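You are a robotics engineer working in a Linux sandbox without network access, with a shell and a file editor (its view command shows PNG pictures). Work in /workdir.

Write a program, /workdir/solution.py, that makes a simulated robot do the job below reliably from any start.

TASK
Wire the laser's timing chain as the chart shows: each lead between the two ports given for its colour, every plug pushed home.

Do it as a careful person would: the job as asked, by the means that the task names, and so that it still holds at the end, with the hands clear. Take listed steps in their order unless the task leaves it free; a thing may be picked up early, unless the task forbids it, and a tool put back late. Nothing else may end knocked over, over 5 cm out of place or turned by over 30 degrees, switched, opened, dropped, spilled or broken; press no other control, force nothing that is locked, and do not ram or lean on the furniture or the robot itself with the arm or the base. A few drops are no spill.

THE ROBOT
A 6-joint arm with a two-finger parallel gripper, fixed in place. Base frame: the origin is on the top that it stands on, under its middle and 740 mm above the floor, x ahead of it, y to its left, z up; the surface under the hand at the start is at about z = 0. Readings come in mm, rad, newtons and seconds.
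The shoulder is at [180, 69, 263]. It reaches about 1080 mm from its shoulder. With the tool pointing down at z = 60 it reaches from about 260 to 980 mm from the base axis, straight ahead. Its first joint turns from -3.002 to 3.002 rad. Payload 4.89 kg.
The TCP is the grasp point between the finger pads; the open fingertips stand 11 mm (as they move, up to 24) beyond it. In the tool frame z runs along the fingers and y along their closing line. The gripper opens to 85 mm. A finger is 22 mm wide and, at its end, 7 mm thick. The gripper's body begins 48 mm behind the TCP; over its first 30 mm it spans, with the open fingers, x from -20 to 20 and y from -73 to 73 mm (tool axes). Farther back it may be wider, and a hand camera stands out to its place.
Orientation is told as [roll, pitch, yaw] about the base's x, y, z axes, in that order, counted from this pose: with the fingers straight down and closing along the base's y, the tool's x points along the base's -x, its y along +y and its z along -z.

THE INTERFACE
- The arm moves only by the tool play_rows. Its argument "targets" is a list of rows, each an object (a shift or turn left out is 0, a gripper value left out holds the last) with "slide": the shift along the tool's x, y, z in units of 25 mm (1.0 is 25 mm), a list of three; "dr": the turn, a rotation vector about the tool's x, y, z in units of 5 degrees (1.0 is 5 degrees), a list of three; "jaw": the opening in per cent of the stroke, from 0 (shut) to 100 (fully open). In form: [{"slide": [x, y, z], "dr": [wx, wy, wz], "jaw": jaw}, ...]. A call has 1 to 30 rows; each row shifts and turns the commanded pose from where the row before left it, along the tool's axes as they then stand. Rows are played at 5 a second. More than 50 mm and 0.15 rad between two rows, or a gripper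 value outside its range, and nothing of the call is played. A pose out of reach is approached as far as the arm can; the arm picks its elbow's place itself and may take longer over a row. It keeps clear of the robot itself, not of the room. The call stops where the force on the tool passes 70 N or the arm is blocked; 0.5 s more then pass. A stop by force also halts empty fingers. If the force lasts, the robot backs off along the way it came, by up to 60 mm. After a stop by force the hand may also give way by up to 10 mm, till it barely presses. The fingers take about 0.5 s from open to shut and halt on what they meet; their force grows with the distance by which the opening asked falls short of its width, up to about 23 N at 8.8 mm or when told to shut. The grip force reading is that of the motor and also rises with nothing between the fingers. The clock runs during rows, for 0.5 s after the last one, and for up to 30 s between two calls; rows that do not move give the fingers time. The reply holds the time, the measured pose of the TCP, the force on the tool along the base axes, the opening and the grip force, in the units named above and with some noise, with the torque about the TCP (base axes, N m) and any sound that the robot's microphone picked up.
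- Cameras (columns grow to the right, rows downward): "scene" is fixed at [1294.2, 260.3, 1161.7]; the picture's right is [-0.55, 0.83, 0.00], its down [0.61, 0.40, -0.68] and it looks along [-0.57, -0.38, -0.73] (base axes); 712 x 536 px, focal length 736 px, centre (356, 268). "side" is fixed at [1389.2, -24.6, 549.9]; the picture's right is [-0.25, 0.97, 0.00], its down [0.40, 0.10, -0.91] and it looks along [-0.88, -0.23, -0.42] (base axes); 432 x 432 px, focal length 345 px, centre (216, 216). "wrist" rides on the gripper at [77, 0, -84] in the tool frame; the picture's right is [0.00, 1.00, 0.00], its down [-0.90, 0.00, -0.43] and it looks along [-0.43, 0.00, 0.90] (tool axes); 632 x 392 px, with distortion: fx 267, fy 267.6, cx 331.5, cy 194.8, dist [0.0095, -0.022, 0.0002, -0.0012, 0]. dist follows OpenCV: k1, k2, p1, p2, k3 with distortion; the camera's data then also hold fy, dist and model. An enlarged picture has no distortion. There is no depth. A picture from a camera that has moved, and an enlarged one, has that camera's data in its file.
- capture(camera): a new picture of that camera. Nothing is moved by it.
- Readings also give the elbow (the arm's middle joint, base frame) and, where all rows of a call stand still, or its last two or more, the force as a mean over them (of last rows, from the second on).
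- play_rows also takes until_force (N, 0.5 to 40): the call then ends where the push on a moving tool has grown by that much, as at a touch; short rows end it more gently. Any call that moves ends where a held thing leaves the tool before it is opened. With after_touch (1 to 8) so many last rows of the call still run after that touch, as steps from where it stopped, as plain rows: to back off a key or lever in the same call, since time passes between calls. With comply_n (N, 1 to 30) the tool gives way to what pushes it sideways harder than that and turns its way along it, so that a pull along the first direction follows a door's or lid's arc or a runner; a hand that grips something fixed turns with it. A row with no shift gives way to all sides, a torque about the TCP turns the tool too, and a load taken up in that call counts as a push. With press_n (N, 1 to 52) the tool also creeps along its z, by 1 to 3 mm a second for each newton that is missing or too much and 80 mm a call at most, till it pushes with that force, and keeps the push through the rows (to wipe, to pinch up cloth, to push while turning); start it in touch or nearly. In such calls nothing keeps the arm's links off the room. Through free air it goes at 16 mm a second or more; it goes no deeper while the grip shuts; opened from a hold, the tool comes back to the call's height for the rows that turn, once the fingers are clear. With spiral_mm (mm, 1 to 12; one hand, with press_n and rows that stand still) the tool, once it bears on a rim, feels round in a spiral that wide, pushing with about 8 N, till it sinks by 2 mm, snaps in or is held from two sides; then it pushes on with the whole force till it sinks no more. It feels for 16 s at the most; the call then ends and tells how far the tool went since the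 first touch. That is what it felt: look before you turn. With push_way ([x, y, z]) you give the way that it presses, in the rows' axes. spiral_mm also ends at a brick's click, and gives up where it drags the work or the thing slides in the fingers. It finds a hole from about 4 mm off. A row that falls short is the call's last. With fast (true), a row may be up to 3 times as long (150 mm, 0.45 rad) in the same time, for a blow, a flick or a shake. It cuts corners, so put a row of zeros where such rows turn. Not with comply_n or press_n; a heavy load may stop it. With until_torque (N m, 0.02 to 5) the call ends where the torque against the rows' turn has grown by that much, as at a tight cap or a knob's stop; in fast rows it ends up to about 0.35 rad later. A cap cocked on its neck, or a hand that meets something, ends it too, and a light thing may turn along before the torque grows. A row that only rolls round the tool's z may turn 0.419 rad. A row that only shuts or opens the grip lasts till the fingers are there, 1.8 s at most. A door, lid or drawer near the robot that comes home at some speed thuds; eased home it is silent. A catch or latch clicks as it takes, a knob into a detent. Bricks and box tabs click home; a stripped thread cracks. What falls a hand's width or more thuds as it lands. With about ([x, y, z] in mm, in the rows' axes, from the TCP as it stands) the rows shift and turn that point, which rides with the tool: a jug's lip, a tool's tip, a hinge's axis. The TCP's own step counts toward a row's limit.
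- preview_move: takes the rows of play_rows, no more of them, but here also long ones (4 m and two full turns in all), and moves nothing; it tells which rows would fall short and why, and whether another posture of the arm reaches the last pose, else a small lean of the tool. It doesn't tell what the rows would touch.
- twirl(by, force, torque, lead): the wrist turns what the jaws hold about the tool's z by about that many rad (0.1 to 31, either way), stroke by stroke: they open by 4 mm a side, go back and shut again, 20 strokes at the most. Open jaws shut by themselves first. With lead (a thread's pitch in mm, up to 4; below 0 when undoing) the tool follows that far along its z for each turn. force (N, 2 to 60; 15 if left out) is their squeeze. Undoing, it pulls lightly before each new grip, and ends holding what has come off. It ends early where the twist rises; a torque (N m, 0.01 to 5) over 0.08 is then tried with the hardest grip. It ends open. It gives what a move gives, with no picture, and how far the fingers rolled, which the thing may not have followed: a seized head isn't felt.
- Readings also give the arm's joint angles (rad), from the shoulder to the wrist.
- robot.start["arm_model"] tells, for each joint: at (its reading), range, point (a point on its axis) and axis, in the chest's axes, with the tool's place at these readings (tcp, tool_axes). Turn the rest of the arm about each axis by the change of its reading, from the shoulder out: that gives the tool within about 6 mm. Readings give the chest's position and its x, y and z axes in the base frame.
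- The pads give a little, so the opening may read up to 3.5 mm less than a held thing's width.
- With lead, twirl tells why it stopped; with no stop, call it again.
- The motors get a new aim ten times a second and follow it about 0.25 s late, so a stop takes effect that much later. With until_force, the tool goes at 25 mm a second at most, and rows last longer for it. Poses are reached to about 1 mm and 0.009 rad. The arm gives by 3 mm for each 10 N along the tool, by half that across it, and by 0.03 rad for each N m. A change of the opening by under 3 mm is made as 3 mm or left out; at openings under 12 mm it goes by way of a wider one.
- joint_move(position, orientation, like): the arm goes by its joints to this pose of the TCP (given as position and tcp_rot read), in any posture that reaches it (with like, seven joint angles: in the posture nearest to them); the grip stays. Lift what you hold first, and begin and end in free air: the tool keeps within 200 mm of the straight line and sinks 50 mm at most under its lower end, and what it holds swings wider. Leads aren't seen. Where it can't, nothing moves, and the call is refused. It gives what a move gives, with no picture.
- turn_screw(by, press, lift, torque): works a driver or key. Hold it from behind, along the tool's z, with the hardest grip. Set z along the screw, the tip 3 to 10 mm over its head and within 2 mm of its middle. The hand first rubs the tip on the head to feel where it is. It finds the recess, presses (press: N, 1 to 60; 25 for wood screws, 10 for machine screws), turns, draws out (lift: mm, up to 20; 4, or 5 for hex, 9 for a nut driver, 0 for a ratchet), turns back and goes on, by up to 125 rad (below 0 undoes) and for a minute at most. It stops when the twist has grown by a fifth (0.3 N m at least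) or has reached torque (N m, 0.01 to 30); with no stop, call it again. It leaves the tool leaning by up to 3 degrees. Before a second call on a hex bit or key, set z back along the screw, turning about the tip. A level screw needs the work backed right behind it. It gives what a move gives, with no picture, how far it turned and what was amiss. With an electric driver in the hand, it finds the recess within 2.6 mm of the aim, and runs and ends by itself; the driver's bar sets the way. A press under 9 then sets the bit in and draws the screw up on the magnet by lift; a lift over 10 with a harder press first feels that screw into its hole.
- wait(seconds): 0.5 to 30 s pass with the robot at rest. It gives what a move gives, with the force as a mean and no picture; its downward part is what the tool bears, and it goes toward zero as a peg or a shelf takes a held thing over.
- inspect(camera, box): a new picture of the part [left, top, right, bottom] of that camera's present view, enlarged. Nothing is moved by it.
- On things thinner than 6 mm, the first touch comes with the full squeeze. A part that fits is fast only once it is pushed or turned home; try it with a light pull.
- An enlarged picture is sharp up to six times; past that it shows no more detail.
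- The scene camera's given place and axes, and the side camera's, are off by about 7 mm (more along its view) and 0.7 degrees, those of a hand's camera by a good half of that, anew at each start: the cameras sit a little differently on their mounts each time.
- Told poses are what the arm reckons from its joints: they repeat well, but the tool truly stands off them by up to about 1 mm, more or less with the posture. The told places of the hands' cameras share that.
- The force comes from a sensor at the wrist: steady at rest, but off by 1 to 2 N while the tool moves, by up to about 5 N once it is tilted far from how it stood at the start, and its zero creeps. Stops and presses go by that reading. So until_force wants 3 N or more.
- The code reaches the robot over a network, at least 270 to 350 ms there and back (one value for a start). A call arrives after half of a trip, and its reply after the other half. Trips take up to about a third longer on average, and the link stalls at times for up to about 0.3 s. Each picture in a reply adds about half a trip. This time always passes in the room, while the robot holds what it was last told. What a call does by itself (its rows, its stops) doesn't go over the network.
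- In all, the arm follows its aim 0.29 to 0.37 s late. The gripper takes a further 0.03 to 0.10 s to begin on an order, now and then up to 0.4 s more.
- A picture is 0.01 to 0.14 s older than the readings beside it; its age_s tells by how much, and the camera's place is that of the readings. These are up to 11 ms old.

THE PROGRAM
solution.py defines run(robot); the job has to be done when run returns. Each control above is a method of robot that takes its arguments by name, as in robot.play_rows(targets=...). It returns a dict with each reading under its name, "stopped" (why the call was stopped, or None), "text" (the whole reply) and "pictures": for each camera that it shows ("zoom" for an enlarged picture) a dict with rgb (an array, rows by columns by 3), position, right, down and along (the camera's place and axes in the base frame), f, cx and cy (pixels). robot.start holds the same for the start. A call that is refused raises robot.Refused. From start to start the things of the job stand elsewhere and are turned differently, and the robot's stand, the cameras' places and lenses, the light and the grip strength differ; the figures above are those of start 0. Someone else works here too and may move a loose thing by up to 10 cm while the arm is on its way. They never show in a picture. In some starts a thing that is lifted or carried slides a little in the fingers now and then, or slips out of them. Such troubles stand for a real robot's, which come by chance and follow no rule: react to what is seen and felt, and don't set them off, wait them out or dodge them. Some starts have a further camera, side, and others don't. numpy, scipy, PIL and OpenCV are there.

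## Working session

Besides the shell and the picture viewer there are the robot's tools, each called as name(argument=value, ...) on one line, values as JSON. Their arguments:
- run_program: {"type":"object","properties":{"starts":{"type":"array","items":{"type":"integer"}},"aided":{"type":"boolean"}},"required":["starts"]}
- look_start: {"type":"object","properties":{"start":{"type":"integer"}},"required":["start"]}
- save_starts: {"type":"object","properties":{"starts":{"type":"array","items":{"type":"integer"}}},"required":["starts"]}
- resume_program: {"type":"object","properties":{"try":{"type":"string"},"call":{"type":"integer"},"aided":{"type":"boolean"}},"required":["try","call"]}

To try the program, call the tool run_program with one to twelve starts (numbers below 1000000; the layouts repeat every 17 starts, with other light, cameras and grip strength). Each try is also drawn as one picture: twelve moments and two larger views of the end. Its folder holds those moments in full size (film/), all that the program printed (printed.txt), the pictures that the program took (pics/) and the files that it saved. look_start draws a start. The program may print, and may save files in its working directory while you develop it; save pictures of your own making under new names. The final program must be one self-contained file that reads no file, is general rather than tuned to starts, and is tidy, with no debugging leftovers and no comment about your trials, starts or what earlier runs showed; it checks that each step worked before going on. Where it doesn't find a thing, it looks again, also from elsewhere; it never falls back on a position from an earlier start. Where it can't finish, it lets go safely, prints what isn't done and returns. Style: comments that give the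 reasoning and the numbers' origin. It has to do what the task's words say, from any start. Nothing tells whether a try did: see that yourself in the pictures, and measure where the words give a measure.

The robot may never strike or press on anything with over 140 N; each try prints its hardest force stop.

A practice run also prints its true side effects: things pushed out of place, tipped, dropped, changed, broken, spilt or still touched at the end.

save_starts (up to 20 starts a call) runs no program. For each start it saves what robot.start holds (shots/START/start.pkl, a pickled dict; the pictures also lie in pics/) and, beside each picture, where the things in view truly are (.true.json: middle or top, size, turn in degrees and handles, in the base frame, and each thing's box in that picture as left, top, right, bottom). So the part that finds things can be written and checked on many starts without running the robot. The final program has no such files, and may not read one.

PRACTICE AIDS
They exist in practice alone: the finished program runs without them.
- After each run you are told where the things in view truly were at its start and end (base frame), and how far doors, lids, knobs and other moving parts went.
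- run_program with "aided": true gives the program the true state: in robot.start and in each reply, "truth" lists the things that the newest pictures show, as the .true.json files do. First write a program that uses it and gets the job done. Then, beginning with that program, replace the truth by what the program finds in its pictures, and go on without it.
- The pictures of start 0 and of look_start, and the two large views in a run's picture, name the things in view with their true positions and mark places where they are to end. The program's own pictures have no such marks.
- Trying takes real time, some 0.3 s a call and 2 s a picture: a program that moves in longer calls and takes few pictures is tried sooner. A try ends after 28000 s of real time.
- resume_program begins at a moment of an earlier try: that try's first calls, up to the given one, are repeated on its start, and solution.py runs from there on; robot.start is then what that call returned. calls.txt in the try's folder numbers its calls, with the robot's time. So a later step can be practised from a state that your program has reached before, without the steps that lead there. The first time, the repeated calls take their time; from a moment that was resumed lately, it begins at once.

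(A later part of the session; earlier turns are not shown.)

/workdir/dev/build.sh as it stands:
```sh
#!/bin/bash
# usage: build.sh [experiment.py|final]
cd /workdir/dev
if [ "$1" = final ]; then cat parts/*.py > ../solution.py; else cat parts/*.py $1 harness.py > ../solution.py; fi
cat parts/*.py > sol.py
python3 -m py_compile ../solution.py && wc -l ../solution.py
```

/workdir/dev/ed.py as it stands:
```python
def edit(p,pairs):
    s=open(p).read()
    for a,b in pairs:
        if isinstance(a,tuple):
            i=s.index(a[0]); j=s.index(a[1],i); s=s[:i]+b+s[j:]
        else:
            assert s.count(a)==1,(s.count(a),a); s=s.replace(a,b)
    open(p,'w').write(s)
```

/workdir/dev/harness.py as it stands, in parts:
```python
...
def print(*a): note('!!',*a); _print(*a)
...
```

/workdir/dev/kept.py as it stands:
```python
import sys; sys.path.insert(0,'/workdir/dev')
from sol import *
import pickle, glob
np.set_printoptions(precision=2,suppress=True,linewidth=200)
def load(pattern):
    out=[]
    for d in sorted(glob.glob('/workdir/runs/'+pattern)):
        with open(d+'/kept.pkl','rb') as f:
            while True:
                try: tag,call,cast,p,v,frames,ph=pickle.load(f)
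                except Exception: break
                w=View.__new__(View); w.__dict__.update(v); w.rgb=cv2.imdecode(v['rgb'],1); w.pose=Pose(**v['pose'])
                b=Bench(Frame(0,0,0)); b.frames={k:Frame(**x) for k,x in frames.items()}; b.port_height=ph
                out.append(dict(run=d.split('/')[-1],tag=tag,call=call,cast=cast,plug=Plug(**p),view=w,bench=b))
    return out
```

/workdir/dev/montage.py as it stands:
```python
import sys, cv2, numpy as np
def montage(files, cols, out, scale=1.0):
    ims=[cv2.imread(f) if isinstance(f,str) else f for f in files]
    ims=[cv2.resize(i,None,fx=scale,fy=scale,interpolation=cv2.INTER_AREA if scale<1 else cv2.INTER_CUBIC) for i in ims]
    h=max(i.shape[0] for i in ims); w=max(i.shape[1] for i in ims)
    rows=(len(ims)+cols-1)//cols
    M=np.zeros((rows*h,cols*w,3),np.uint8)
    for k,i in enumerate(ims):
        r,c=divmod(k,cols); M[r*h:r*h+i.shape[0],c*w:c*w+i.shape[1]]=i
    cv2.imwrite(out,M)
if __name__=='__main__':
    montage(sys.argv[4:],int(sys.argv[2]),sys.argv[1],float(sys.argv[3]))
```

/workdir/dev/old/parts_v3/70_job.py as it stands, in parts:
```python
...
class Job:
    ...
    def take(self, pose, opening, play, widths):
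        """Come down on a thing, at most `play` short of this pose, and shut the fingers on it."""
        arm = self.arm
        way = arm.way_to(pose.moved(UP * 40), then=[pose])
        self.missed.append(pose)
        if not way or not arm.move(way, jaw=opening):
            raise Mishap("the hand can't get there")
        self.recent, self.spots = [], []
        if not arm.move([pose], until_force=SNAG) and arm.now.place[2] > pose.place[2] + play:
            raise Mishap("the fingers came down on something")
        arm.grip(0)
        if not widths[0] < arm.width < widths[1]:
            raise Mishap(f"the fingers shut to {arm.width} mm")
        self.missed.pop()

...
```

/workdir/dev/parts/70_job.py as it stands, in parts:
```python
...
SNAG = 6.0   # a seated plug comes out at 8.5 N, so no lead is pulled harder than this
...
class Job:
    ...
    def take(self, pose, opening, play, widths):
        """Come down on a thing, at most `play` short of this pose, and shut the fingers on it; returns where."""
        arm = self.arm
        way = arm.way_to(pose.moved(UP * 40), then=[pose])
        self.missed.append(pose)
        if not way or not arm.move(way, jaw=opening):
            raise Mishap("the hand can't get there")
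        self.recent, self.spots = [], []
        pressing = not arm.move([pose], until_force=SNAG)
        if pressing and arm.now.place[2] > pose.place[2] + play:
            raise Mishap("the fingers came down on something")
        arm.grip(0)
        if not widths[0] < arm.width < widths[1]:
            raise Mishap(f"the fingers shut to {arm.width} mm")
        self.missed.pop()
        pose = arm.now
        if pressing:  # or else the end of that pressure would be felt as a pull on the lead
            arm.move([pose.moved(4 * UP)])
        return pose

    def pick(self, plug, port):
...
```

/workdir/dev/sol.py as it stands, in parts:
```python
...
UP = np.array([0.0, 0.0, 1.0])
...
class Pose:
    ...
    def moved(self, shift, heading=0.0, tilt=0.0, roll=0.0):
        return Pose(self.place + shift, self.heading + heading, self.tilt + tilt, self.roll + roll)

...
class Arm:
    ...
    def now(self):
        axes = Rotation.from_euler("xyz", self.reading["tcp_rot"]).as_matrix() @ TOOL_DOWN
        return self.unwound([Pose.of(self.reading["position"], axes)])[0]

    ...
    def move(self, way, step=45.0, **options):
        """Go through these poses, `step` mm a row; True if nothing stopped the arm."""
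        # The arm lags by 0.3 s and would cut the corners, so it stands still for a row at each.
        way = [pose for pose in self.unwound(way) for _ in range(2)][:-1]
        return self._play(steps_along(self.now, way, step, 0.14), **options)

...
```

```bash
cd /workdir/dev; sed -n 331,650p parts/70_job.py; cat harness.py; cat n.sh; cat logs.py
```

```text
    def pinches(self, plug):
        """Ways to take a plug anyhow, by its barrel or its cable, the best first: (pose, opening, skew, radius)."""
        options = []
        spots = [(plug.at(31.0), plug.axis, PLUG_RADIUS, PLUG_RADIUS - sink) for sink in (DEEP, SHALLOW)]
        spots += [(*spot, CABLE_RADIUS, 0.7) for spot in plug.cable[1:]]
        for (index, (place, direction, radius, height)), flip, skew, tilt in itertools.product(
                enumerate(spots), (0, 180), (0, 25, -25, 50, -50), (0, 15, 30)):
            # Askew to a cable, the hand can lean away from a panel that it runs along.
            pose = Pose(place, math.atan2(direction[1], direction[0]) + deg(flip + skew), deg(tilt))
            pose = pose.putting(CORNER, place * [1, 1, 0] + UP * height - (5 if tilt else 11) * level(pose.heading))
            opening = opening_for(radius, skew)
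            if opening < 45:
                cost = index + abs(skew) / 8 + tilt / 10 + flip / 180 + 250 * self.crowding(pose, opening, place, direction, radius) \
                    + sum(5 for other in self.missed if math.dist(pose.place, other.place) < 20)
                options.append((cost, pose, opening, skew, radius))
        return (option[1:] for option in sorted(options, key=lambda option: option[0]) if self.can_come_down(*option[1:3]))

    def clearings(self, plug, port, bend):
        """Swings (angle, how much nearer) about the bend that bring a plug to where it can be taken, the best first.

        A leg that is only drawn back springs forward again. Swung aside about the bend, it stays.
        """
        fixed = [self.bench.port(other) for other in CHART[plug.colour] if other in self.bench.filled]
        earlier = [other.tip for other in self.awkward if other.colour == plug.colour]
        options = []
        for angle, nearer in grid([-100, -75, -55, -40, -28, -18, 18, 28, 40, 55, 75, 100], [0, 40]):
            moved = swung(Pose(plug.tip + nearer * unit(bend - plug.tip), plug.heading), bend, deg(angle))
            laid = Plug(plug.colour, moved.place, level(moved.heading))
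            u, n, _ = self.bench.row.to_local(laid.tip)
            # The leads lay within these bounds to begin with, so the bench reaches that far; they are 550 mm long.
            if -400 < u < 400 and 70 < n < 420 and all(math.dist(laid.tip, place) < 420 for place in fixed):
                grasp = posing(HOLDS[0].plug(plug.colour), laid.tip, laid.heading)
                room = min(self.bench.distance(laid.middle), self.arm.leeway([grasp, grasp.moved(UP * 60)]).min() + 100, 140)
                opening = min([math.dist(laid.tip, place) for place in fixed] + [200])
                cost = abs(abs(angle) - 35) / 25 + nearer / 40 - room / 25 - opening / 50 + 30 * self.clutter(laid.middle) \
                    + math.dist(laid.tip, self.bench.port(port)) / 300 + sum(2 for tip in earlier if math.dist(tip, laid.tip) < 50)
                options.append((cost, deg(angle), nearer, laid))
        options.sort(key=lambda option: option[0])
        return ([option[1:3] for option in options[:12] if any(self.grasps(option[3], port))]
                or [option[1:3] for option in options])[:6]

    def lay_out(self, plug, port):
        """Take a plug that can't go to its port as it lies, and lay it down in the open."""
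        arm = self.arm
        end, direction = plug.cable[-1] if plug.cable else (plug.at(BOOT_END), plug.axis)
        bend = end - direction * (LEG - BOOT_END - 10 * len(plug.cable))
        clearings = self.clearings(plug, port, bend)
        for pose, opening, skew, radius in itertools.islice(self.pinches(plug), 12):
            # If there is room, draw the plug out from under what lies on it; then lift it over the other leads.
            back = unit((bend - pose.place) * [1, 1, 0])
            drawn = pose.moved(50 * back + 5 * UP)
            drawn = drawn if plug.under and self.can_come_down(drawn, opening) else pose.moved(15 * UP)
            for angle, nearer in clearings:
                goal = swung(pose.moved(nearer * back + 2 * UP, heading=-deg(skew)), bend, angle)
                start, lifted, above = arm.unwound([pose, drawn.moved(45 * UP), goal.moved(55 * UP)])
                if abs(above.heading - start.heading - angle + deg(skew)) > 1 or not self.can_come_down(goal, opening):
                    continue
                way = arm.route(lifted, above)
                way = way and [drawn, lifted] + way + [goal]
                if way and arm.way_to(pose.moved(UP * 40), then=[pose] + way):
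                    note("  laying", self.bench.row.to_local(pose.place).round(), "to", self.bench.row.to_local(goal.place).round(), round(math.degrees(angle)), "skew", skew, "r", radius, plug.under)
                    self.take(pose, opening, radius + 0.4 - pose.to_base(CORNER)[2], (radius / 2, 2 * radius + 2.5))
                    done = arm.feel_along(way, SNAG)
                    moved = plug.in_tool(pose.moved(0, heading=-deg(skew))).in_base(arm.now)
                    self.loose = [moved if other is plug else other for other in self.loose]
                    if not done:
                        raise Mishap("the lead is caught")
                    return self.let_go()
        self.failures[plug.colour] += 2
        raise Mishap("neither the plug nor its cable can be reached")

    def let_go(self):
        """Open the fingers and draw them off."""
        arm = self.arm
        opening = max(OPEN, arm.width + 6 * (arm.reading["gripper_force"] > 5))
        arm.grip(opening)
        arm.held = None
        now, along = arm.now, self.bench.row.axes[0]
        back, off = -level(now.heading), now.moved(-22 * now.axes[:, 2])
        ways = [[off, off.moved(shift)] for shift in (40 * UP + 10 * back, 40 * UP, 15 * UP + 60 * along)]
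        ways += [[now.moved(60 * UP)], [off], [now.moved(-12 * now.axes[:, 2])]]
        clearance, leeway = min(arm.clearance([now], opening)[0] - 1, 3), min(arm.leeway([now])[0] - 4, 0)
        for way in ways:
            if arm.is_clear(steps_along(now, way, 15.0, 1.0), clearance, leeway, opening) and arm.reaches(way):
                arm.move(way, step=15)
                return

    def put_down(self):
        """Lower whatever the fingers hold onto the bench, away from the panels, and let go."""
        arm, axes = self.arm, self.bench.row.axes
        now = arm.now
        if arm.width > 1 and arm.reading["gripper_force"] > 5 and now.to_base(CORNER)[2] > 15:
            out = max(130 - self.bench.row.to_local(now.place)[1], 0)
            for u, n in ((0, out), (100, out), (200, out), (0, 0)):
                over = replace(now, roll=0.0).moved([u, n, 0] @ axes)
                down = over.moved(UP * (5 - over.to_base(CORNER)[2]))
                way = arm.is_clear([over, down], 4) and arm.way_to(over, then=[down])
                if way:
                    arm.feel_along(way + [down], SNAG)
                    break
        self.let_go()

    # ---- plugging in

    def carry(self, port, lift):
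        """Bring the held plug to just before its port."""
        arm = self.arm
        way = self.way_in(port, arm.held, [arm.now.moved(lift)], slack=5)
        if not way:
            raise Mishap("the port can't be reached with the plug held so")
        if not arm.feel_along(way, SNAG):
            raise Mishap("the lead is caught" if arm.width > 11 else "the plug slipped out of the fingers")

    def see_held(self):
        """Bring the held plug's place in the hand up to date; returns the picture."""
        arm = self.arm
        if arm.width < 11:
            raise Mishap("the plug slipped out of the fingers")
        view = arm.look(around(arm.now.to_base([-16, 0, 27]), 26))
        keep("before", self, view)
        seen = fit_held(arm.held, view, self.cast)
        note("  held", ((seen.tip - arm.held.tip) @ np.array([arm.held.axis, [0, 1, 0], np.cross([0, -1, 0], arm.held.axis)]).T).round(1),
             round(math.degrees(math.asin(seen.axis[2]) - math.asin(arm.held.axis[2])), 1), round(seen.score, 2), arm.width, arm.reading["gripper_force"])
        if seen.score < 0.36:
            raise Mishap("the plug has slid out of line in the fingers")
        arm.held = seen
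        return view

    def port_offset(self, view, port):
        """How far (u, n, z) this picture shows the port from its surveyed place, going by its neighbours too."""
        bench, panel, offsets = self.bench, self.bench.panel(port), []
        for other in INSTRUMENTS[bench.owner[port]][3].keys() - bench.filled:
            place = bench.port(other)
            pixel = bench.see_port(view, other, 4) if view.shows(view.project(place), 25) else None
            if pixel is not None:
                ray = view.ray(pixel)
                offsets.append((view.place - ray * panel.to_local(view.place)[1] / (ray @ panel.axes[1]) - place) @ panel.axes.T)
        note("  ports", np.round(offsets, 1).tolist())
        return np.median(offsets + [np.zeros(3)] * (len(offsets) % 2 == 0), axis=0)

    def push(self, port, entered=False):
        """Push the held plug on, step by step. Returns whether it went home, and the tip's n at the first touch.

        In its port a plug gives by 3 mm while the force grows to 11 N, snaps in at 15 N, and is home 7.6 mm after the
        first touch. Beside the port it doesn't give.
        """
        arm, panel = self.arm, self.bench.panel(port)
        arm.rest()
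        zero, step = arm.force, 1.7
        depths, forces = [panel.to_local(arm.now.to_base(arm.held.tip))[1]], [0.0]
        home, touch = False, None
        while depths[-1] > (touch or 0) - 11 and forces[-1] < 28 and len(depths) < 28:
            # Two rows that stand still make the force a mean.
            arm.reading = arm.robot.play_rows(targets=[{"slide": (-panel.axes[1] @ arm.now.axes * step / 25).tolist()}, {}, {}])
            depths.append(panel.to_local(arm.now.to_base(arm.held.tip))[1])
            forces.append((arm.force - zero) @ panel.axes[1])
            if touch is None and forces[-1] > 3.5:
                touch = depths[-1] if forces[-1] - forces[-2] > 4 else np.interp(3.5, forces[-2:], depths[-2:])
            if touch is not None:
                home = touch - depths[-1] > 5.8 and forces[-1] > 14 and depths[-2] - depths[-1] < 0.8
                if home or (forces[-1] > 12 and touch - depths[-1] < 1.2 and not entered):
                    break
        note("  push", home, " ".join(f"{d:.1f}/{f:.0f}" for d, f in zip(depths, forces)), ((arm.force - zero) @ panel.axes.T).round())
        # The arm gives by 0.3 mm for each newton: take that back.
        arm.move([arm.now.moved(panel.axes[1] * 0.27 * max(forces[-1], 0))])
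        return home, touch

    def plug_in(self, port):
        """Carry the held plug to its port and push it home."""
        arm, panel = self.arm, self.bench.panel(port)
        self.carry(port, 55 * UP)
        planned = arm.held
        view = self.see_held()
        if math.dist(planned.tip, arm.held.tip) > 3.5 or planned.axis @ arm.held.axis < math.cos(deg(5)):
            self.carry(port, 3 * panel.axes[1])
            view = self.see_held()
        roll, offset = arm.now.roll, self.port_offset(view, port)
        # The port's mouth draws the pin in from 2 mm off.
        for aside, up in ((0, 0), (0, 0), (0, 2.2), (0, -2.2), (2.2, 0), (-2.2, 0)):
            arm.move([self.at_port(port, arm.held, roll, 3, offset + [aside, 0, up])], until_force=SNAG)
            home, touch = self.push(port)
            if home:
                return
            arm.move([arm.now.moved(panel.axes[1] * max(4 - panel.to_local(arm.now.to_base(arm.held.tip))[1], 4))])
            view = self.see_held()
            if touch is not None:
                # The touch tells how far along the line of sight the plug is, which a picture tells least well.
                sight = unit(arm.held.tip - view.pose.to_tool(view.place)) * [1, 0, 1]
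                arm.held = replace(arm.held, tip=arm.held.tip + sight * np.clip(touch / (sight @ arm.held.axis), -4, 4))
        raise Mishap("the plug doesn't go into the port")

    def stands_out(self, port):
        """How far from home the hand camera, from where it is, sees the plug in this port; None if it doesn't see it."""
        home = self.seated(port)
        view = self.arm.look([around(home.at(5), 14), around(home.at(55), 14)])
        keep("seated", self, view, home)
        for out in (0.0, 6.0):
            plug = fit_plug(self.seated(port, out), [view], self.cast, np.array([4, 1, 0.4, deg(2), deg(1 + out / 2)]))
            note("  sits", port, ((plug.tip - home.tip) @ self.bench.panel(port).axes.T).round(1), plug.score)
            if plug.score[:4].mean() > 0.5 and plug.score[2] > 0.3:
                return (home.tip - plug.tip) @ home.axis
        return None

    def check(self, port, from_here=False):
        """How far the plug in this port stands out, or None if it isn't there. Cables may hide it from some sides."""
        arm, middle, inward = self.arm, self.seated(port).middle, self.bench.panel(port).inward
        outs = [self.stands_out(port)] if from_here else []
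        for aside, elevation in ((0, 62), (-35, 55), (-65, 50), (25, 60), (-85, 40)):
            seen = [out for out in outs if out is not None]
            if seen and (abs(seen[-1]) < HOME or len(seen) > 1):
                break
            if arm.travel((arm.viewpoint(middle, inward + deg(aside), deg(elevation), distance, deg(8))
                           for distance in (200, 250, 300)), clearance=10):
                outs.append(self.stands_out(port))
        return min((out for out in outs if out is not None), key=abs, default=None)

    def push_again(self, port, out):
        """Take a plug that stands out of its port by so much where it is, and push it on."""
        arm = self.arm
        for hold in HOLDS:
            held = hold.plug(COLOURS[port])
            for *_, home in itertools.islice(self.docks(port, held), 1):
                pose = self.at_port(port, held, home.roll, out - PIN_END)
                off = pose.moved(-22 * pose.axes[:, 2])
                way = arm.is_clear([off], 2.5) and arm.way_to(off, then=[pose, home])
                if way and arm.move(way, jaw=OPEN + 3) and arm.move([pose], until_force=SNAG):
                    arm.grip(0)
                    arm.held = held
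                    if arm.width > 11:
                        self.push(port, entered=True)
                    return self.let_go()

    def is_home(self, port, from_here=False):
        """Whether the plug is home in this port, if need be after another push or two."""
        out = self.check(port, from_here)
        for _ in range(2):
            if out is not None and out > HOME:
                self.bench.filled.remove(port)
                self.push_again(port, out)
                self.bench.filled.add(port)
                out = self.check(port, from_here=True)
        return out is not None and out < HOME

    def connect(self, plug, port):
        if not self.pick(plug, port):
            self.failures[plug.colour] += 0.5
            return self.lay_out(plug, port)
        self.loose.remove(plug)
        self.plug_in(port)
        self.let_go()
        self.bench.filled.add(port)
        if not self.is_home(port, from_here=True):
            self.bench.filled.remove(port)
            raise Mishap("the plug doesn't stay in its port")

    def wire(self):
        """Fill the ports that can be filled."""
        row = self.bench.row
        lookouts = [(row.to_base([u, n, 0]), elevation) for u, n, elevation in LOOKOUTS]
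        unsearched = list(lookouts)
        while any(map(self.open_ports, CHART)):
            choice = self.choose()
            begun = [colour for colour in CHART if len(self.open_ports(colour)) == 1]
            missing = not choice or any(all(plug.colour != colour for plug in self.loose) for colour in begun)
            if missing and unsearched:
                self.look_down(*unsearched.pop(0))
                continue
            if not choice:
                return
            plug, port = choice
            stale = plug.view not in self.recent
            if stale or all(math.dist(plug.at(70.0), spot) > 100 for spot in self.spots):
                self.look_down(plug.at(70.0))
                self.loose = [other for other in self.loose if not (stale and other is plug)]
                continue
            note("==", plug.colour, port, row.to_local(plug.middle)[:2].round(), round(math.degrees(wrap(plug.heading - row.inward))), round(plug.score, 2), plug.under or "")
            unsearched = list(lookouts)
            try:
                self.connect(plug, port)
            except Mishap as mishap:
                print(f"{plug.colour} lead to {port}: {mishap}")
                self.failures[plug.colour] += 1
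                self.recent, self.spots = [], []
                self.put_down()
                unsearched.insert(0, (self.arm.now.place, 85))

    def run(self):
        self.arm.grip(OPEN)
        for u, n, elevation in LOOKOUTS[:4]:
            self.look_down(self.bench.row.to_base([u, n, 0]), elevation)
        self.plan_order()
        for _ in range(3):
            self.wire()
            # Work on one lead may have pulled another's plug out.
            lost = {port for port in self.bench.owner if port in self.bench.filled and not self.is_home(port)}
            self.bench.filled -= lost
            if not lost:
                return

    def withdraw(self):
        """Take the hand up over the open bench."""
        row = self.bench.row
        self.arm.travel(Pose(row.to_base([u, n, 250]), row.inward) for u, n in ((0, 200), (100, 150), (100, 300)))


def run(robot):
    arm = Arm(robot)
    try:
        job = Job(arm, survey(arm))
    except Unfinished as reason:
        print(f"Not done: no lead is wired, as {reason}.")
        return
    try:
        job.run()
    except robot.Refused as refusal:
        print(f"The robot refused a step: {refusal}")
        job.put_down()
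    job.withdraw()
    missing = [port for port in COLOURS if port not in job.bench.filled]
    print(f"Not done: no plug in {', '.join(missing)}." if missing else "All twelve plugs are home.")

# ===================== development harness (not part of the final program) =====================
import pickle as _pickle, time as _time
np.set_printoptions(precision=2, suppress=True, linewidth=200)
class _Recorder:
    def __init__(self, robot):
        self._r = robot; self.Refused = robot.Refused; self.start = robot.start; self.calls = 0
        self._f = open('log.pkl', 'wb'); self._put('start', {}, robot.start)
    def _put(self, name, kw, rep):
        if isinstance(rep, dict):
            rep = dict(rep)
            rep['pictures'] = {k: dict(v, rgb=cv2.imencode('.webp', v['rgb'], [cv2.IMWRITE_WEBP_QUALITY, 97])[1]) for k, v in rep.get('pictures', {}).items()}
        _pickle.dump((name, kw, rep), self._f); self._f.flush()
    def __getattr__(self, name):
        def call(**kw):
            try: rep = getattr(self._r, name)(**kw)
            except self.Refused as e:
                self._put(name, kw, str(e)); print('REFUSED', name, e); raise
            self.calls += 1
            self._put(name, kw, rep)
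            return rep
        return call
_real_run = run
def run(robot):
    t = _time.time(); c = _time.process_time()
    try: _real_run(_Recorder(robot))
    finally: print('real %.0f s, cpu %.0f s' % (_time.time() - t, _time.process_time() - c))
_R=[None]
_init=_Recorder.__init__
def _init2(self,robot): _init(self,robot); _R[0]=self
_Recorder.__init__=_init2
_notes=open('notes.txt','w')
def note(*a,level=1):
    _notes.write('[%d] '%_R[0].calls+' '.join(str(x) for x in a)+'\n'); _notes.flush()
_print=print
def print(*a): note('!!',*a); _print(*a)
_kept=open('kept.pkl','wb')
def keep(tag,job,view,plug=None):
    p=plug or job.arm.held or Plug('red',UP,UP)
    _pickle.dump((tag,_R[0].calls,job.cast,dict(colour=p.colour,tip=p.tip,axis=p.axis),vars(view)|{'leads':None,'filled':set(job.bench.filled),'pose':vars(getattr(view,'pose',job.arm.now)),'rgb':cv2.imencode('.webp',view.rgb,[cv2.IMWRITE_WEBP_QUALITY, 101 if tag!='down' else 100])[1]},
        {k:vars(f) for k,f in job.bench.frames.items()},job.bench.port_height),_kept); _kept.flush()
#!/bin/bash
grep -v -e "  ports" -e "  push True" -e "  held" -e "  sits" -e "  measured" /workdir/runs/$1/notes.txt | cut -c1-190 | awk '{ if ($2=="hold") {printf " | %s %s %s %s %s", $3,$4,$5,$6,$7} else printf "\n%s", $0 }' | sed -e 's/Hold(tilt=//' -e 's/back=//' -e 's/sink=//'; echo
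import pickle, cv2, numpy as np, sys
def read(d,pics=True):
    out=[]
    with open(f'/workdir/runs/{d}/log.pkl','rb') as f:
        while True:
            try: n,kw,rep=pickle.load(f)
            except Exception: break
            if pics and isinstance(rep,dict):
                for p in rep['pictures'].values(): p['rgb']=cv2.imdecode(p['rgb'],1)
            out.append((n,kw,rep))
    return out
if __name__=='__main__':
    L=read(sys.argv[1],False); a=int(sys.argv[2]); b=int(sys.argv[3]) if len(sys.argv)>3 else len(L)
    for i,(n,kw,rep) in list(enumerate(L))[a:b]:
        if isinstance(rep,str): print(i,n,'REFUSED',rep); continue
        if n=='preview_move': print(i,'preview',len(kw['targets']),rep['text'][:260]); continue
        if 'position' in rep: print(i,n,len(kw.get('targets',[])),{k:v for k,v in kw.items() if k!='targets'},'t',rep['clock'],rep['position'],rep['tcp_rot'],'F',rep['ft_force'],'w',rep['grip_width'],(rep['stopped'] or '')[:60],{k:v for k,v in rep.items() if k not in ('position','tcp_rot','ft_force','ft_torque','grip_width','gripper_force','clock','joint angles','elbow','chest position','chest axes','text','pictures','stopped','truth','mean force','arm_model') and 'joints allow' not in k})
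        else: print(i,n,kw)
```

```bash
cd /workdir/dev; ./n.sh 027_start174; python3 logs.py 027_start174 240 248; python3 logs.py 027_start174 456 463
```

```text
[38] costs {'TRIG': 12.0, 'CH 2': 6.0, 'MONITOR': 1.0, 'CH 1': 3.0} {'CH 2': {'TRIG'}, 'CH 1': {'TRIG', 'CH 2'}}
[38] == green C [ 51. 275.] -99 0.98  | 20, 38, 5.5) 0 0
[71] == green GATE [  8. 379.] -126 0.98  | 20, 38, 5.5) 0 0
[101] == blue D [-201.   92.] 114 0.98 
[105]   laying [-203.   92.   25.] to [-244.  157.   27.] 18 skew 0 r 6.5 set()
[116] == blue D [-218.  131.] 114 0.98  | 8, 44, 2.4) 14 17
[171] == blue TRIG [-200.  177.] -147 0.95 {'green'} | 16, 50, 5.5) -7 0
[209] == red A [-65. 116.] -108 0.98  | 20, 38, 5.5) 0 0
[238] == red LAMP [-34. 143.] -105 0.9 {'green'}
[240]   laying [  7. 132.  25.] to [114. 213.  27.] -40 skew 0 r 2.0 {'green'}
[245] !! red lead to LAMP: the lead is caught
[250] == red LAMP [ 59. 242.] -117 0.99  | 20, 38, 5.5) -7 0
[285] == yellow B [87. 45.] -120 0.91 {'red', 'orange'}
[285] !! yellow lead to B: neither the plug nor its cable can be reached
[289] == white E [-185.  297.] 72 0.85  | 12, 39, 2.4) 0 -17
[325] == white CH 2 [-72. 358.] 111 0.83  | 20, 38, 5.5) 0 0
[355] == orange MONITOR [-139.  185.] 78 0.97  | 20, 38, 5.5) 0 0
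[383] == orange CH 1 [-139.  225.] 84 0.95  | 20, 38, 5.5) 0 0
[414] == yellow B [87. 45.] -120 0.9 {'red'}
[414] !! yellow lead to B: neither the plug nor its cable can be reached
[418] == yellow Q-SWITCH [120.  96.] -132 0.97 {'orange'}
[418]   laying [170.  54.  27.] to [265. 138.  29.] -40 skew 0 r 2.0 {'orange'}
[426] == yellow Q-SWITCH [232. 200.] 174 0.98 {'orange'} | 20, 38, 5.5) 0 0
[455] == yellow B [81. 49.] -120 0.9 {'orange'}
[455]   laying [78. 54. 30.] to [160. 147.  32.] -28 skew -25 r 6.5 {'orange'}
[461] !! yellow lead to B: the lead is caught
[467] == yellow B [ 72. 100.] -135 0.91 
[467]   laying [98. 75. 27.] to [131. 143.  29.] -40 skew 0 r 2.0 set()
[475] == yellow B [116. 183.] -141 0.9  | 20, 38, 5.5) 0 0
[524]   push False -5.6/0 -5.7/5 -6.0/9 -7.5/9 -8.9/10 -9.0/13 -9.1/17 -9.1/24 -9.2/28 -9.2/32 [-5. 32.  6.]
[550] !! All twelve plugs are home.
[550] !! real 812 s, cpu 102 s
240 inspect {'camera': 'wrist', 'box': [161, 124, 347, 240]}
241 play_rows 24 {} t 457.0 [270.6, -512.0, 64.2] [0.0, 0.0, -1.093] F [-0.5, 0.6, -0.6] w 14.4  {}
242 play_rows 1 {'until_force': 6.0} t 459.6 [270.3, -512.1, 25.1] [0.0, 0.0, -1.091] F [-0.4, 0.6, -0.4] w 14.4  {}
243 play_rows 1 {} t 461.0 [270.2, -512.1, 24.9] [0.0, -0.002, -1.091] F [-0.1, 0.5, -0.4] w 2.9  {}
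244 play_rows 15 {'until_force': 6.0} t 469.6 [373.8, -536.8, 80.4] [-0.002, -0.004, -1.616] F [-2.6, 0.5, -1.1] w 2.9 stopped in row 11: the force on the tool changed by as much  {'stopped in row 11': "the force on the tool changed by as much as was asked; the commanded pose now lies on the row's line, as far along as the tool got"}
245 play_rows 5 {'until_force': 6.0} t 471.3 [378.2, -535.0, 79.6] [-0.005, 0.005, -1.662] F [-4.1, 0.4, -1.3] w 2.9 stopped in row 2: the force on the tool changed by as much a {'stopped in row 2': "the force on the tool changed by as much as was asked; the commanded pose now lies on the row's line, as far along as the tool got"}
246 play_rows 4 {'until_force': 6.0} t 474.6 [378.9, -535.2, 29.9] [0.004, 0.004, -1.674] F [-4.8, 0.2, 0.3] w 2.9  {}
247 play_rows 1 {} t 476.5 [377.6, -535.7, 30.4] [0.004, 0.004, -1.676] F [-3.9, 0.3, -0.2] w 19.2  {}
456 play_rows 12 {} t 916.8 [265.8, -615.9, 70.3] [0.0, -0.522, -1.742] F [-1.2, 0.8, -0.4] w 30.4  {}
457 play_rows 1 {'until_force': 6.0} t 919.4 [266.2, -616.5, 30.0] [0.0, -0.522, -1.742] F [-1.2, 0.8, -0.1] w 30.4  {}
458 play_rows 1 {} t 921.1 [266.7, -615.7, 30.8] [0.0, -0.523, -1.742] F [0.4, 2.3, 1.8] w 13.1  {}
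459 play_rows 14 {'until_force': 6.0} t 923.6 [265.6, -617.4, 58.9] [0.0, -0.522, -1.742] F [-0.2, 2.8, -1.2] w 13.1 stopped in row 3: the force on the tool changed by as much a {'stopped in row 3': "the force on the tool changed by as much as was asked; the commanded pose now lies on the row's line, as far along as the tool got"}
460 play_rows 12 {'until_force': 6.0} t 925.5 [266.1, -616.2, 74.4] [0.0, -0.522, -1.742] F [0.0, 2.5, -0.8] w 12.8 stopped in row 2: the force on the tool changed by as much a {'stopped in row 2': "the force on the tool changed by as much as was asked; the commanded pose now lies on the row's line, as far along as the tool got"}
461 play_rows 11 {'until_force': 6.0} t 927.4 [265.1, -617.1, 82.8] [0.0, -0.518, -1.742] F [0.3, 0.5, -4.6] w 12.8 stopped in row 2: the force on the tool changed by as much a {'stopped in row 2': "the force on the tool changed by as much as was asked; the commanded pose now lies on the row's line, as far along as the tool got"}
462 play_rows 7 {'until_force': 6.0} t 930.4 [293.8, -587.7, 83.4] [-0.002, -0.517, -1.74] F [-1.7, 0.9, -1.2] w 12.8 stopped in row 3: the force on the tool changed by as much a {'stopped in row 3': "the force on the tool changed by as much as was asked; the commanded pose now lies on the row's line, as far along as the tool got"}
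```

```bash
cd /workdir/dev; ./n.sh 027_start181; python3 logs.py 027_start181 132 138; python3 logs.py 027_start181 253 259
```

```text
[35] costs {'TRIG': 3.0, 'CH 2': 2.0, 'CH 1': 1.0} {}
[37] == red A [-68.  70.] -105 0.99  | 12, 39, 2.4) 0 9
[65] == red LAMP [-56. 111.] -105 0.99  | 20, 38, 5.5) 0 0
[94] == blue D [-174.   79.] 63 0.98  | 20, 38, 5.5) 0 0
[122] == blue TRIG [-185.   16.] 60 0.98 
[122]   laying [-254.   76.   25.] to [-88. 158.  27.] 75 skew 0 r 2.0 set()
[131] == blue TRIG [-63.  81.] -3 0.79 
[131]   laying [-112.  175.   25.] to [-106.  249.   27.] 40 skew 0 r 2.0 set()
[136] !! blue lead to TRIG: the lead is caught
[145] == blue TRIG [-42.  29.] -6 0.77 
[145]   laying [-116.  150.   25.] to [-110.  231.   27.] 55 skew 0 r 2.0 set()
[156] == blue TRIG [-105.  133.] -60 0.88  | 20, 38, 5.5) 0 0
[185] == green C [107. 230.] -66 0.98  | 20, 38, 5.5) 0 0
[213] == green GATE [ -4. 293.] -75 0.98  | 20, 38, 5.5) 0 0
[241] == white E [-89. 259.] 27 0.72  | 20, 44, 5.5) 0 0
[247] !! white lead to E: the fingers came down on something
[253] == orange MONITOR [-187.  174.] 69 0.97 
[253]   laying [-227.  190.   25.] to [-264.  136.   27.] -18 skew 0 r 2.0 set()
[257] !! orange lead to MONITOR: the lead is caught
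[261] == orange MONITOR [-187.  172.] 66 0.97 {'blue'}
[262]   laying [-226.  190.   25.] to [-264.  137.   27.] -18 skew 0 r 2.0 {'blue'}
[271] == orange MONITOR [-234.  108.] 45 0.96 {'blue'} | 20, 38, 5.5) 0 0
[299] == orange CH 1 [-163.  225.] 63 0.96  | 14, 38, 5.5) 0 0
[332] == yellow Q-SWITCH [170. 111.] -93 0.98 {'orange', 'red'} | 20, 38, 5.5) 0 0
[360] == yellow B [205.  52.] -114 0.88 {'orange', 'red'}
[361]   laying [341.  49.  25.] to [308. 143.  27.] -55 skew 0 r 2.0 {'orange', 'red'}
[376] == yellow B [272.  33.] -9 0.8 {'orange', 'red'}
[376]   laying [290. 135.  25.] to [204. 240.  27.] -55 skew 0 r 2.0 {'orange', 'red'}
[386] == yellow B [235. 111.] 90 0.97  | 20, 38, 5.5) 0 0
[420] == white E [-98. 289.] 33 0.74  | 20, 50, 5.5) -7 0
[426] !! white lead to E: the fingers came down on something
[430] == white E [-81. 275.] 36 0.73 
[430]   laying [-115.  315.   25.] to [-77. 402.  27.] 28 skew 0 r 2.0 set()
[438] == white E [-36. 360.] 39 0.85  | 20, 38, 5.5) 0 0
[468] == white CH 2 [  1. 324.] 141 0.88  | 20, 38, 5.5) 0 0
[523] !! All twelve plugs are home.
[523] !! real 786 s, cpu 106 s
132 play_rows 6 {} t 271.6 [383.5, -278.1, 64.4] [0.007, 0.0, -0.805] F [0.3, -0.3, 0.2] w 14.8  {}
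133 play_rows 1 {'until_force': 6.0} t 274.1 [383.2, -279.5, 24.8] [-0.004, 0.002, -0.817] F [0.4, -0.3, 0.6] w 14.8  {}
134 play_rows 1 {} t 275.6 [383.2, -279.3, 24.8] [-0.004, 0.002, -0.817] F [0.5, -0.4, 0.3] w 2.3  {}
135 play_rows 12 {'until_force': 6.0} t 279.7 [384.5, -268.9, 84.2] [0.0, -0.009, -0.686] F [1.4, -2.3, -0.7] w 2.3 stopped in row 6: the force on the tool changed by as much a {'stopped in row 6': "the force on the tool changed by as much as was asked; the commanded pose now lies on the row's line, as far along as the tool got"}
136 play_rows 8 {'until_force': 6.0} t 281.2 [384.6, -267.3, 84.6] [-0.007, -0.009, -0.648] F [2.2, -4.7, -1.0] w 2.3 stopped in row 2: the force on the tool changed by as much a {'stopped in row 2': "the force on the tool changed by as much as was asked; the commanded pose now lies on the row's line, as far along as the tool got"}
137 play_rows 4 {'until_force': 6.0} t 284.6 [384.7, -267.3, 29.9] [0.0, -0.005, -0.649] F [1.7, -5.5, 1.3] w 2.3  {}
253 inspect {'camera': 'wrist', 'box': [150, 0, 512, 225]}
254 play_rows 9 {} t 553.8 [268.1, -265.0, 65.5] [0.0, -0.004, -0.41] F [-0.1, -0.7, 0.0] w 14.8  {}
255 play_rows 1 {'until_force': 6.0} t 557.2 [268.1, -265.1, 24.3] [0.0, -0.003, -0.412] F [0.0, -0.7, 0.3] w 14.8  {}
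256 play_rows 1 {} t 558.8 [267.8, -264.2, 25.3] [0.003, 0.004, -0.419] F [-2.3, 1.6, -0.2] w 2.9  {}
257 play_rows 11 {'until_force': 6.0} t 559.8 [268.0, -264.7, 24.2] [0.0, -0.002, -0.419] F [0.2, -0.1, -0.2] w 2.9 stopped in row 1: the force on the tool changed by as much a {'stopped in row 1': "the force on the tool changed by as much as was asked; the commanded pose now lies on the row's line, as far along as the tool got"}
258 play_rows 1 {} t 561.1 [268.0, -264.8, 24.2] [0.0, -0.002, -0.419] F [0.2, -0.6, -0.1] w 18.7  {}
```

```bash
cd /workdir/dev; ./n.sh 027_start180; python3 logs.py 027_start180 175 189; python3 logs.py 027_start180 211 217
```

```text
[35] costs {'TRIG': 1.0} {}
[35] == yellow B [47. 42.] -69 0.91  | 12, 44, 2.4) 0 17
[62] == yellow Q-SWITCH [31. 79.] -63 0.96  | 27, 38, 5.5) 0 0
[89] == blue D [-195.   63.] 120 0.97  | 8, 39, 2.4) 0 -9
[116] == blue TRIG [-194.  123.] 93 0.97  | 20, 38, 5.5) 0 0
[146] == orange MONITOR [-154.  182.] 93 0.89  | 20, 38, 5.5) 0 0
[175] == orange CH 1 [-338.   19.] 72 0.96 
[175]   laying [-429.   81.   25.] to [-324.  148.   27.] 55 skew 0 r 2.0 set()
[179] !! orange lead to CH 1: the lead is caught
[183] == orange CH 1 [-336.   19.] 69 0.96 
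[183]   laying [-428.   81.   25.] to [-329.  157.   27.] 55 skew 0 r 2.0 set()
[187] !! orange lead to CH 1: the lead is caught
[191] == orange CH 1 [-336.   19.] 69 0.95 
[191]   laying [-428.   81.   25.] to [-336.  168.   27.] 55 skew 0 r 2.0 set()
[203] == orange CH 1 [-250.   57.] 54 0.9  | 20, 50, 5.5) 0 0
[215] !! orange lead to CH 1: the lead is caught
[221] == orange CH 1 [-124.   87.] 51 0.97 
[221]   laying [-157.  113.   27.] to [-101.  195.   29.] 28 skew 0 r 2.0 set()
[229] == orange CH 1 [-59. 184.] 87 0.96  | 20, 38, 5.5) 0 0
[256] == red A [109.  74.] -90 0.99 {'yellow'} | 8, 38, 5.5) -7 0
[284] == red LAMP [ 77. 159.] -84 0.98 {'orange', 'yellow'} | 20, 38, 5.5) 0 0
[313] == green C [130. 262.] -111 0.97 {'red'} | 20, 38, 5.5) 7 0
[353] == green GATE [128. 438.] -168 0.97  | 20, 38, 5.5) 0 0
[382] == white E [-171.  278.] 111 0.83 {'orange'} | 20, 38, 5.5) 0 0
[410] == white CH 2 [-190.  339.] 117 0.87 {'orange'} | 14, 38, 5.5) 7 0
[467] !! All twelve plugs are home.
[467] !! real 698 s, cpu 77 s
175 inspect {'camera': 'wrist', 'box': [150, 0, 512, 225]}
176 play_rows 14 {} t 342.8 [116.6, -374.6, 65.8] [0.003, 0.007, -1.009] F [-0.4, 0.2, 0.9] w 14.8  {}
177 play_rows 1 {'until_force': 6.0} t 345.4 [116.8, -375.6, 24.5] [0.004, -0.004, -1.009] F [0.2, -0.1, 1.5] w 14.8  {}
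178 play_rows 1 {} t 346.8 [116.8, -375.7, 24.3] [0.002, -0.004, -1.009] F [0.7, 3.7, 19.6] w 3.2  {}
179 play_rows 14 {'until_force': 6.0} t 347.8 [116.9, -375.7, 24.5] [0.004, -0.004, -1.009] F [-0.5, 0.0, 4.5] w 3.2 stopped in row 1: the force on the tool changed by as much a {'stopped in row 1': "the force on the tool changed by as much as was asked; the commanded pose now lies on the row's line, as far along as the tool got"}
180 play_rows 1 {} t 349.1 [116.9, -375.7, 24.6] [0.002, -0.004, -1.009] F [-0.5, 0.0, 0.3] w 19.2  {}
181 play_rows 6 {} t 351.4 [111.9, -367.2, 86.4] [0.002, -0.005, -1.009] F [-0.1, -0.5, 0.5] w 19.2  {}
182 play_rows 5 {} t 354.2 [169.9, -466.6, 229.3] [-0.007, 0.079, -1.571] F [-0.1, 0.0, -0.1] w 19.2  {}
183 inspect {'camera': 'wrist', 'box': [150, 0, 512, 225]}
184 play_rows 7 {} t 359.8 [117.7, -375.2, 65.1] [0.0, -0.002, -0.964] F [-0.2, -0.2, 0.7] w 15.2  {}
185 play_rows 1 {'until_force': 6.0} t 362.4 [117.9, -375.9, 24.4] [-0.002, 0.0, -0.965] F [0.0, -0.1, 1.7] w 15.2  {}
186 play_rows 1 {} t 363.7 [118.0, -376.0, 24.4] [0.0, 0.0, -0.965] F [0.6, -1.3, 8.0] w 3.2  {}
187 play_rows 14 {'until_force': 6.0} t 364.7 [117.9, -375.9, 24.5] [0.0, 0.0, -0.965] F [0.1, -0.4, 4.5] w 3.2 stopped in row 1: the force on the tool changed by as much a {'stopped in row 1': "the force on the tool changed by as much as was asked; the commanded pose now lies on the row's line, as far along as the tool got"}
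188 play_rows 1 {} t 366.1 [117.9, -375.9, 24.6] [-0.002, 0.0, -0.965] F [0.0, -0.1, 0.7] w 19.2  {}
211 play_rows 14 {'until_force': 6.0} t 430.5 [211.0, -391.2, 60.6] [0.0, -0.347, -1.572] F [-0.1, 0.5, 1.4] w 12.7  {}
212 inspect {'camera': 'wrist', 'box': [230, 196, 446, 330]}
213 preview 12 every row is in reach
214 play_rows 16 {'until_force': 6.0} t 439.6 [234.2, -399.5, 53.5] [-1.175, -0.356, -0.876] F [-1.0, 4.3, 1.6] w 12.7 stopped in row 16: the force on the tool changed by as much  {'stopped in row 16': "the force on the tool changed by as much as was asked; the commanded pose now lies on the row's line, as far along as the tool got"}
215 play_rows 1 {'until_force': 6.0} t 441.3 [227.5, -399.8, 49.0] [-1.181, -0.351, -0.867] F [-1.4, 8.9, 0.2] w 12.7 stopped in row 1: the force on the tool changed by as much a {'stopped in row 1': "the force on the tool changed by as much as was asked; the commanded pose now lies on the row's line, as far along as the tool got"}
216 preview 9 every row is in reach
```

```bash
cd /workdir/dev; cat downs.py | head -40; sed -n '/\[51[0-9]\]/,/\[53[0-9]\]/p' /workdir/runs/027_start174/notes.txt | cut -c1-200; python3 downs.py 027_start174 0 40
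```

```text
"""downs.py run a b [cols scale]: the pictures from above between these calls, with findings"""
from kept import *
from montage import montage
run,a,b=sys.argv[1],int(sys.argv[2]),int(sys.argv[3]); cols=int(sys.argv[4]) if len(sys.argv)>4 else 3; sc=float(sys.argv[5]) if len(sys.argv)>5 else 0.9
ims=[]
for k in load(run):
    if k['tag']=='down' and a<=k['call']<=b:
        v=k['view']; im=v.rgb[...,::-1].copy(); k['bench'].filled=v.filled
        for p in find_plugs(v,k['bench'],k['cast']):
            q=v.project(p.at(np.array([0,29.]))).round().astype(int); cv2.line(im,tuple(q[0]),tuple(q[1]),(255,0,255),1); cv2.putText(im,f'{p.colour[0]}{p.score:.2f}',tuple(q[0]),0,0.5,(0,255,255),1)
        im=cv2.resize(im,None,fx=sc,fy=sc,interpolation=cv2.INTER_AREA); cv2.putText(im,str(k['call']),(4,16),0,0.5,(255,0,255),1); ims.append(im)
montage(ims[:12],cols,'/workdir/dev/m1.png'); print(len(ims))
[511]   sits A [0.4 2.9 0.4] [1. 1. 1. 1. 1. 1. 1.]
[524]   push False -5.6/0 -5.7/5 -6.0/9 -7.5/9 -8.9/10 -9.0/13 -9.1/17 -9.1/24 -9.2/28 -9.2/32 [-5. 32.  6.]
[528]   sits A [-0.2  0.   0.8] [1.   1.   1.   0.92 0.62 1.   1.  ]
[530]   sits B [ 0.3 -1.3  0.4] [0.45 1.   1.   0.75 0.77 0.86 1.  ]
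4
```

View /workdir/dev/m1.png

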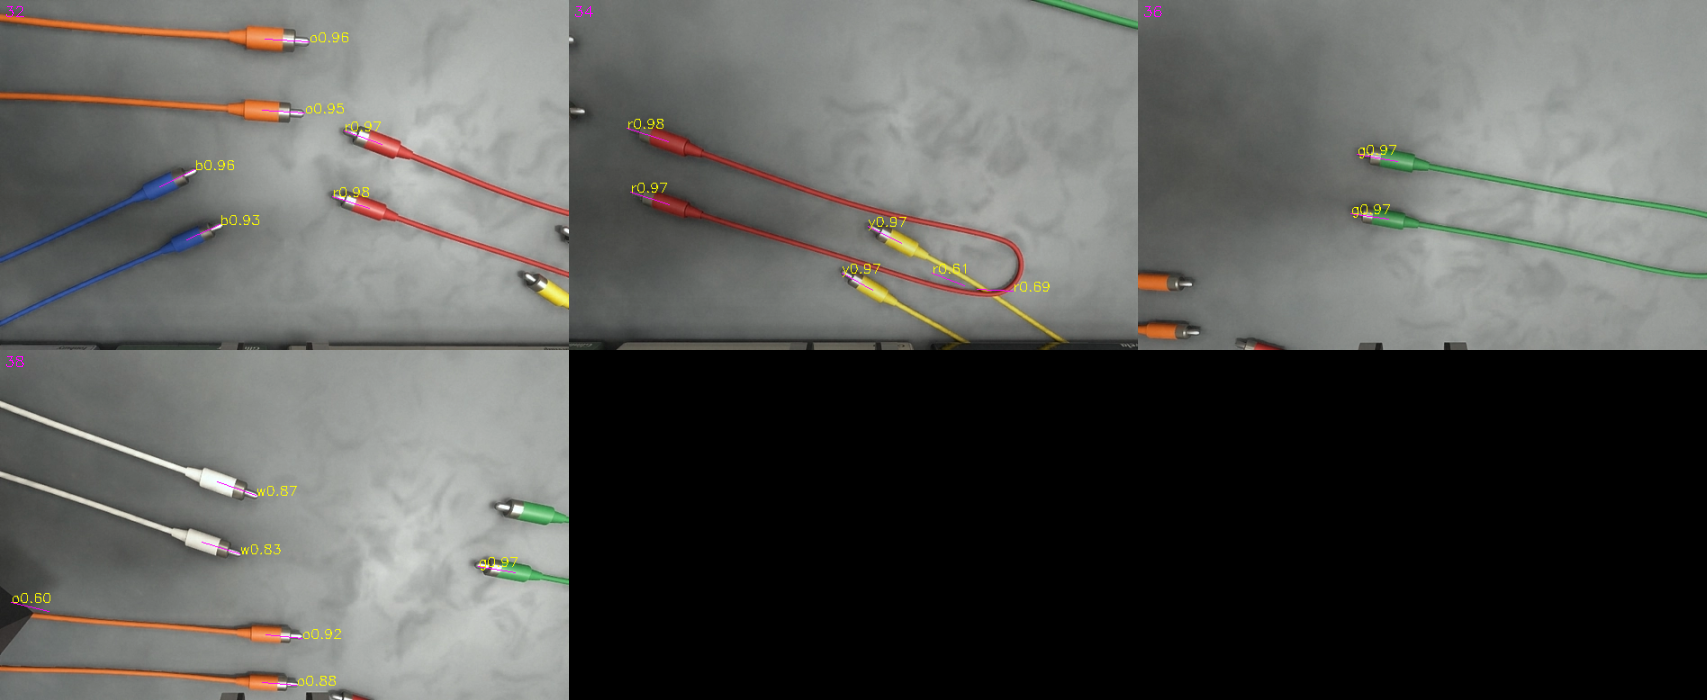

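```bash
cd /workdir/dev; cp -r parts old/parts_v31; python3 - <<'E'
from ed import edit
edit('parts/70_job.py',[
("""        pressing = not arm.move([pose], until_force=SNAG)
        if pressing and arm.now.place[2] > pose.place[2] + play:
""","""        if not arm.move([pose], until_force=SNAG) and arm.now.place[2] > pose.place[2] + play:
"""),
("""        pose = arm.now
        if pressing:  # or else the end of that pressure would be felt as a pull on the lead
            arm.move([pose.moved(4 * UP)])
        return pose
""","""        pose = arm.now
        # The fingers may bear on the bench, and the end of that pressure would be felt as a pull on the lead.
        arm.move([pose.moved(4 * UP)])
        return pose
"""),
("""                home = touch - depths[-1] > 5.8 and forces[-1] > 14 and depths[-2] - depths[-1] < 0.8
""","""                home = touch - depths[-1] > (2 if entered else 5.8) and forces[-1] > (19 if entered else 14) \\
                    and depths[-2] - depths[-1] < 0.8
"""),
])
E
./build.sh empty.py; rm -rf /workdir/runs/027_*/pics
```

```text
1822 ../solution.py
```

```bash
cd /workdir/dev; python3 - <<'E'
from ed import edit
edit('parts/70_job.py',[
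("""                home = touch - depths[-1] > (2 if entered else 5.8) and forces[-1] > (19 if entered else 14) \\
                    and depths[-2] - depths[-1] < 0.8
""","""                pushed = forces[-1] > 19 if entered else forces[-1] > 14 and touch - depths[-1] > 5.8
                home = pushed and depths[-2] - depths[-1] < 0.8
"""),
])
E
./build.sh empty.py; python3 -c "
for s in (340,341,345,349,352,353,354,356): print(s,s%17)"
```

```text
1822 ../solution.py
340 0
341 1
345 5
349 9
352 12
353 13
354 14
356 16
```

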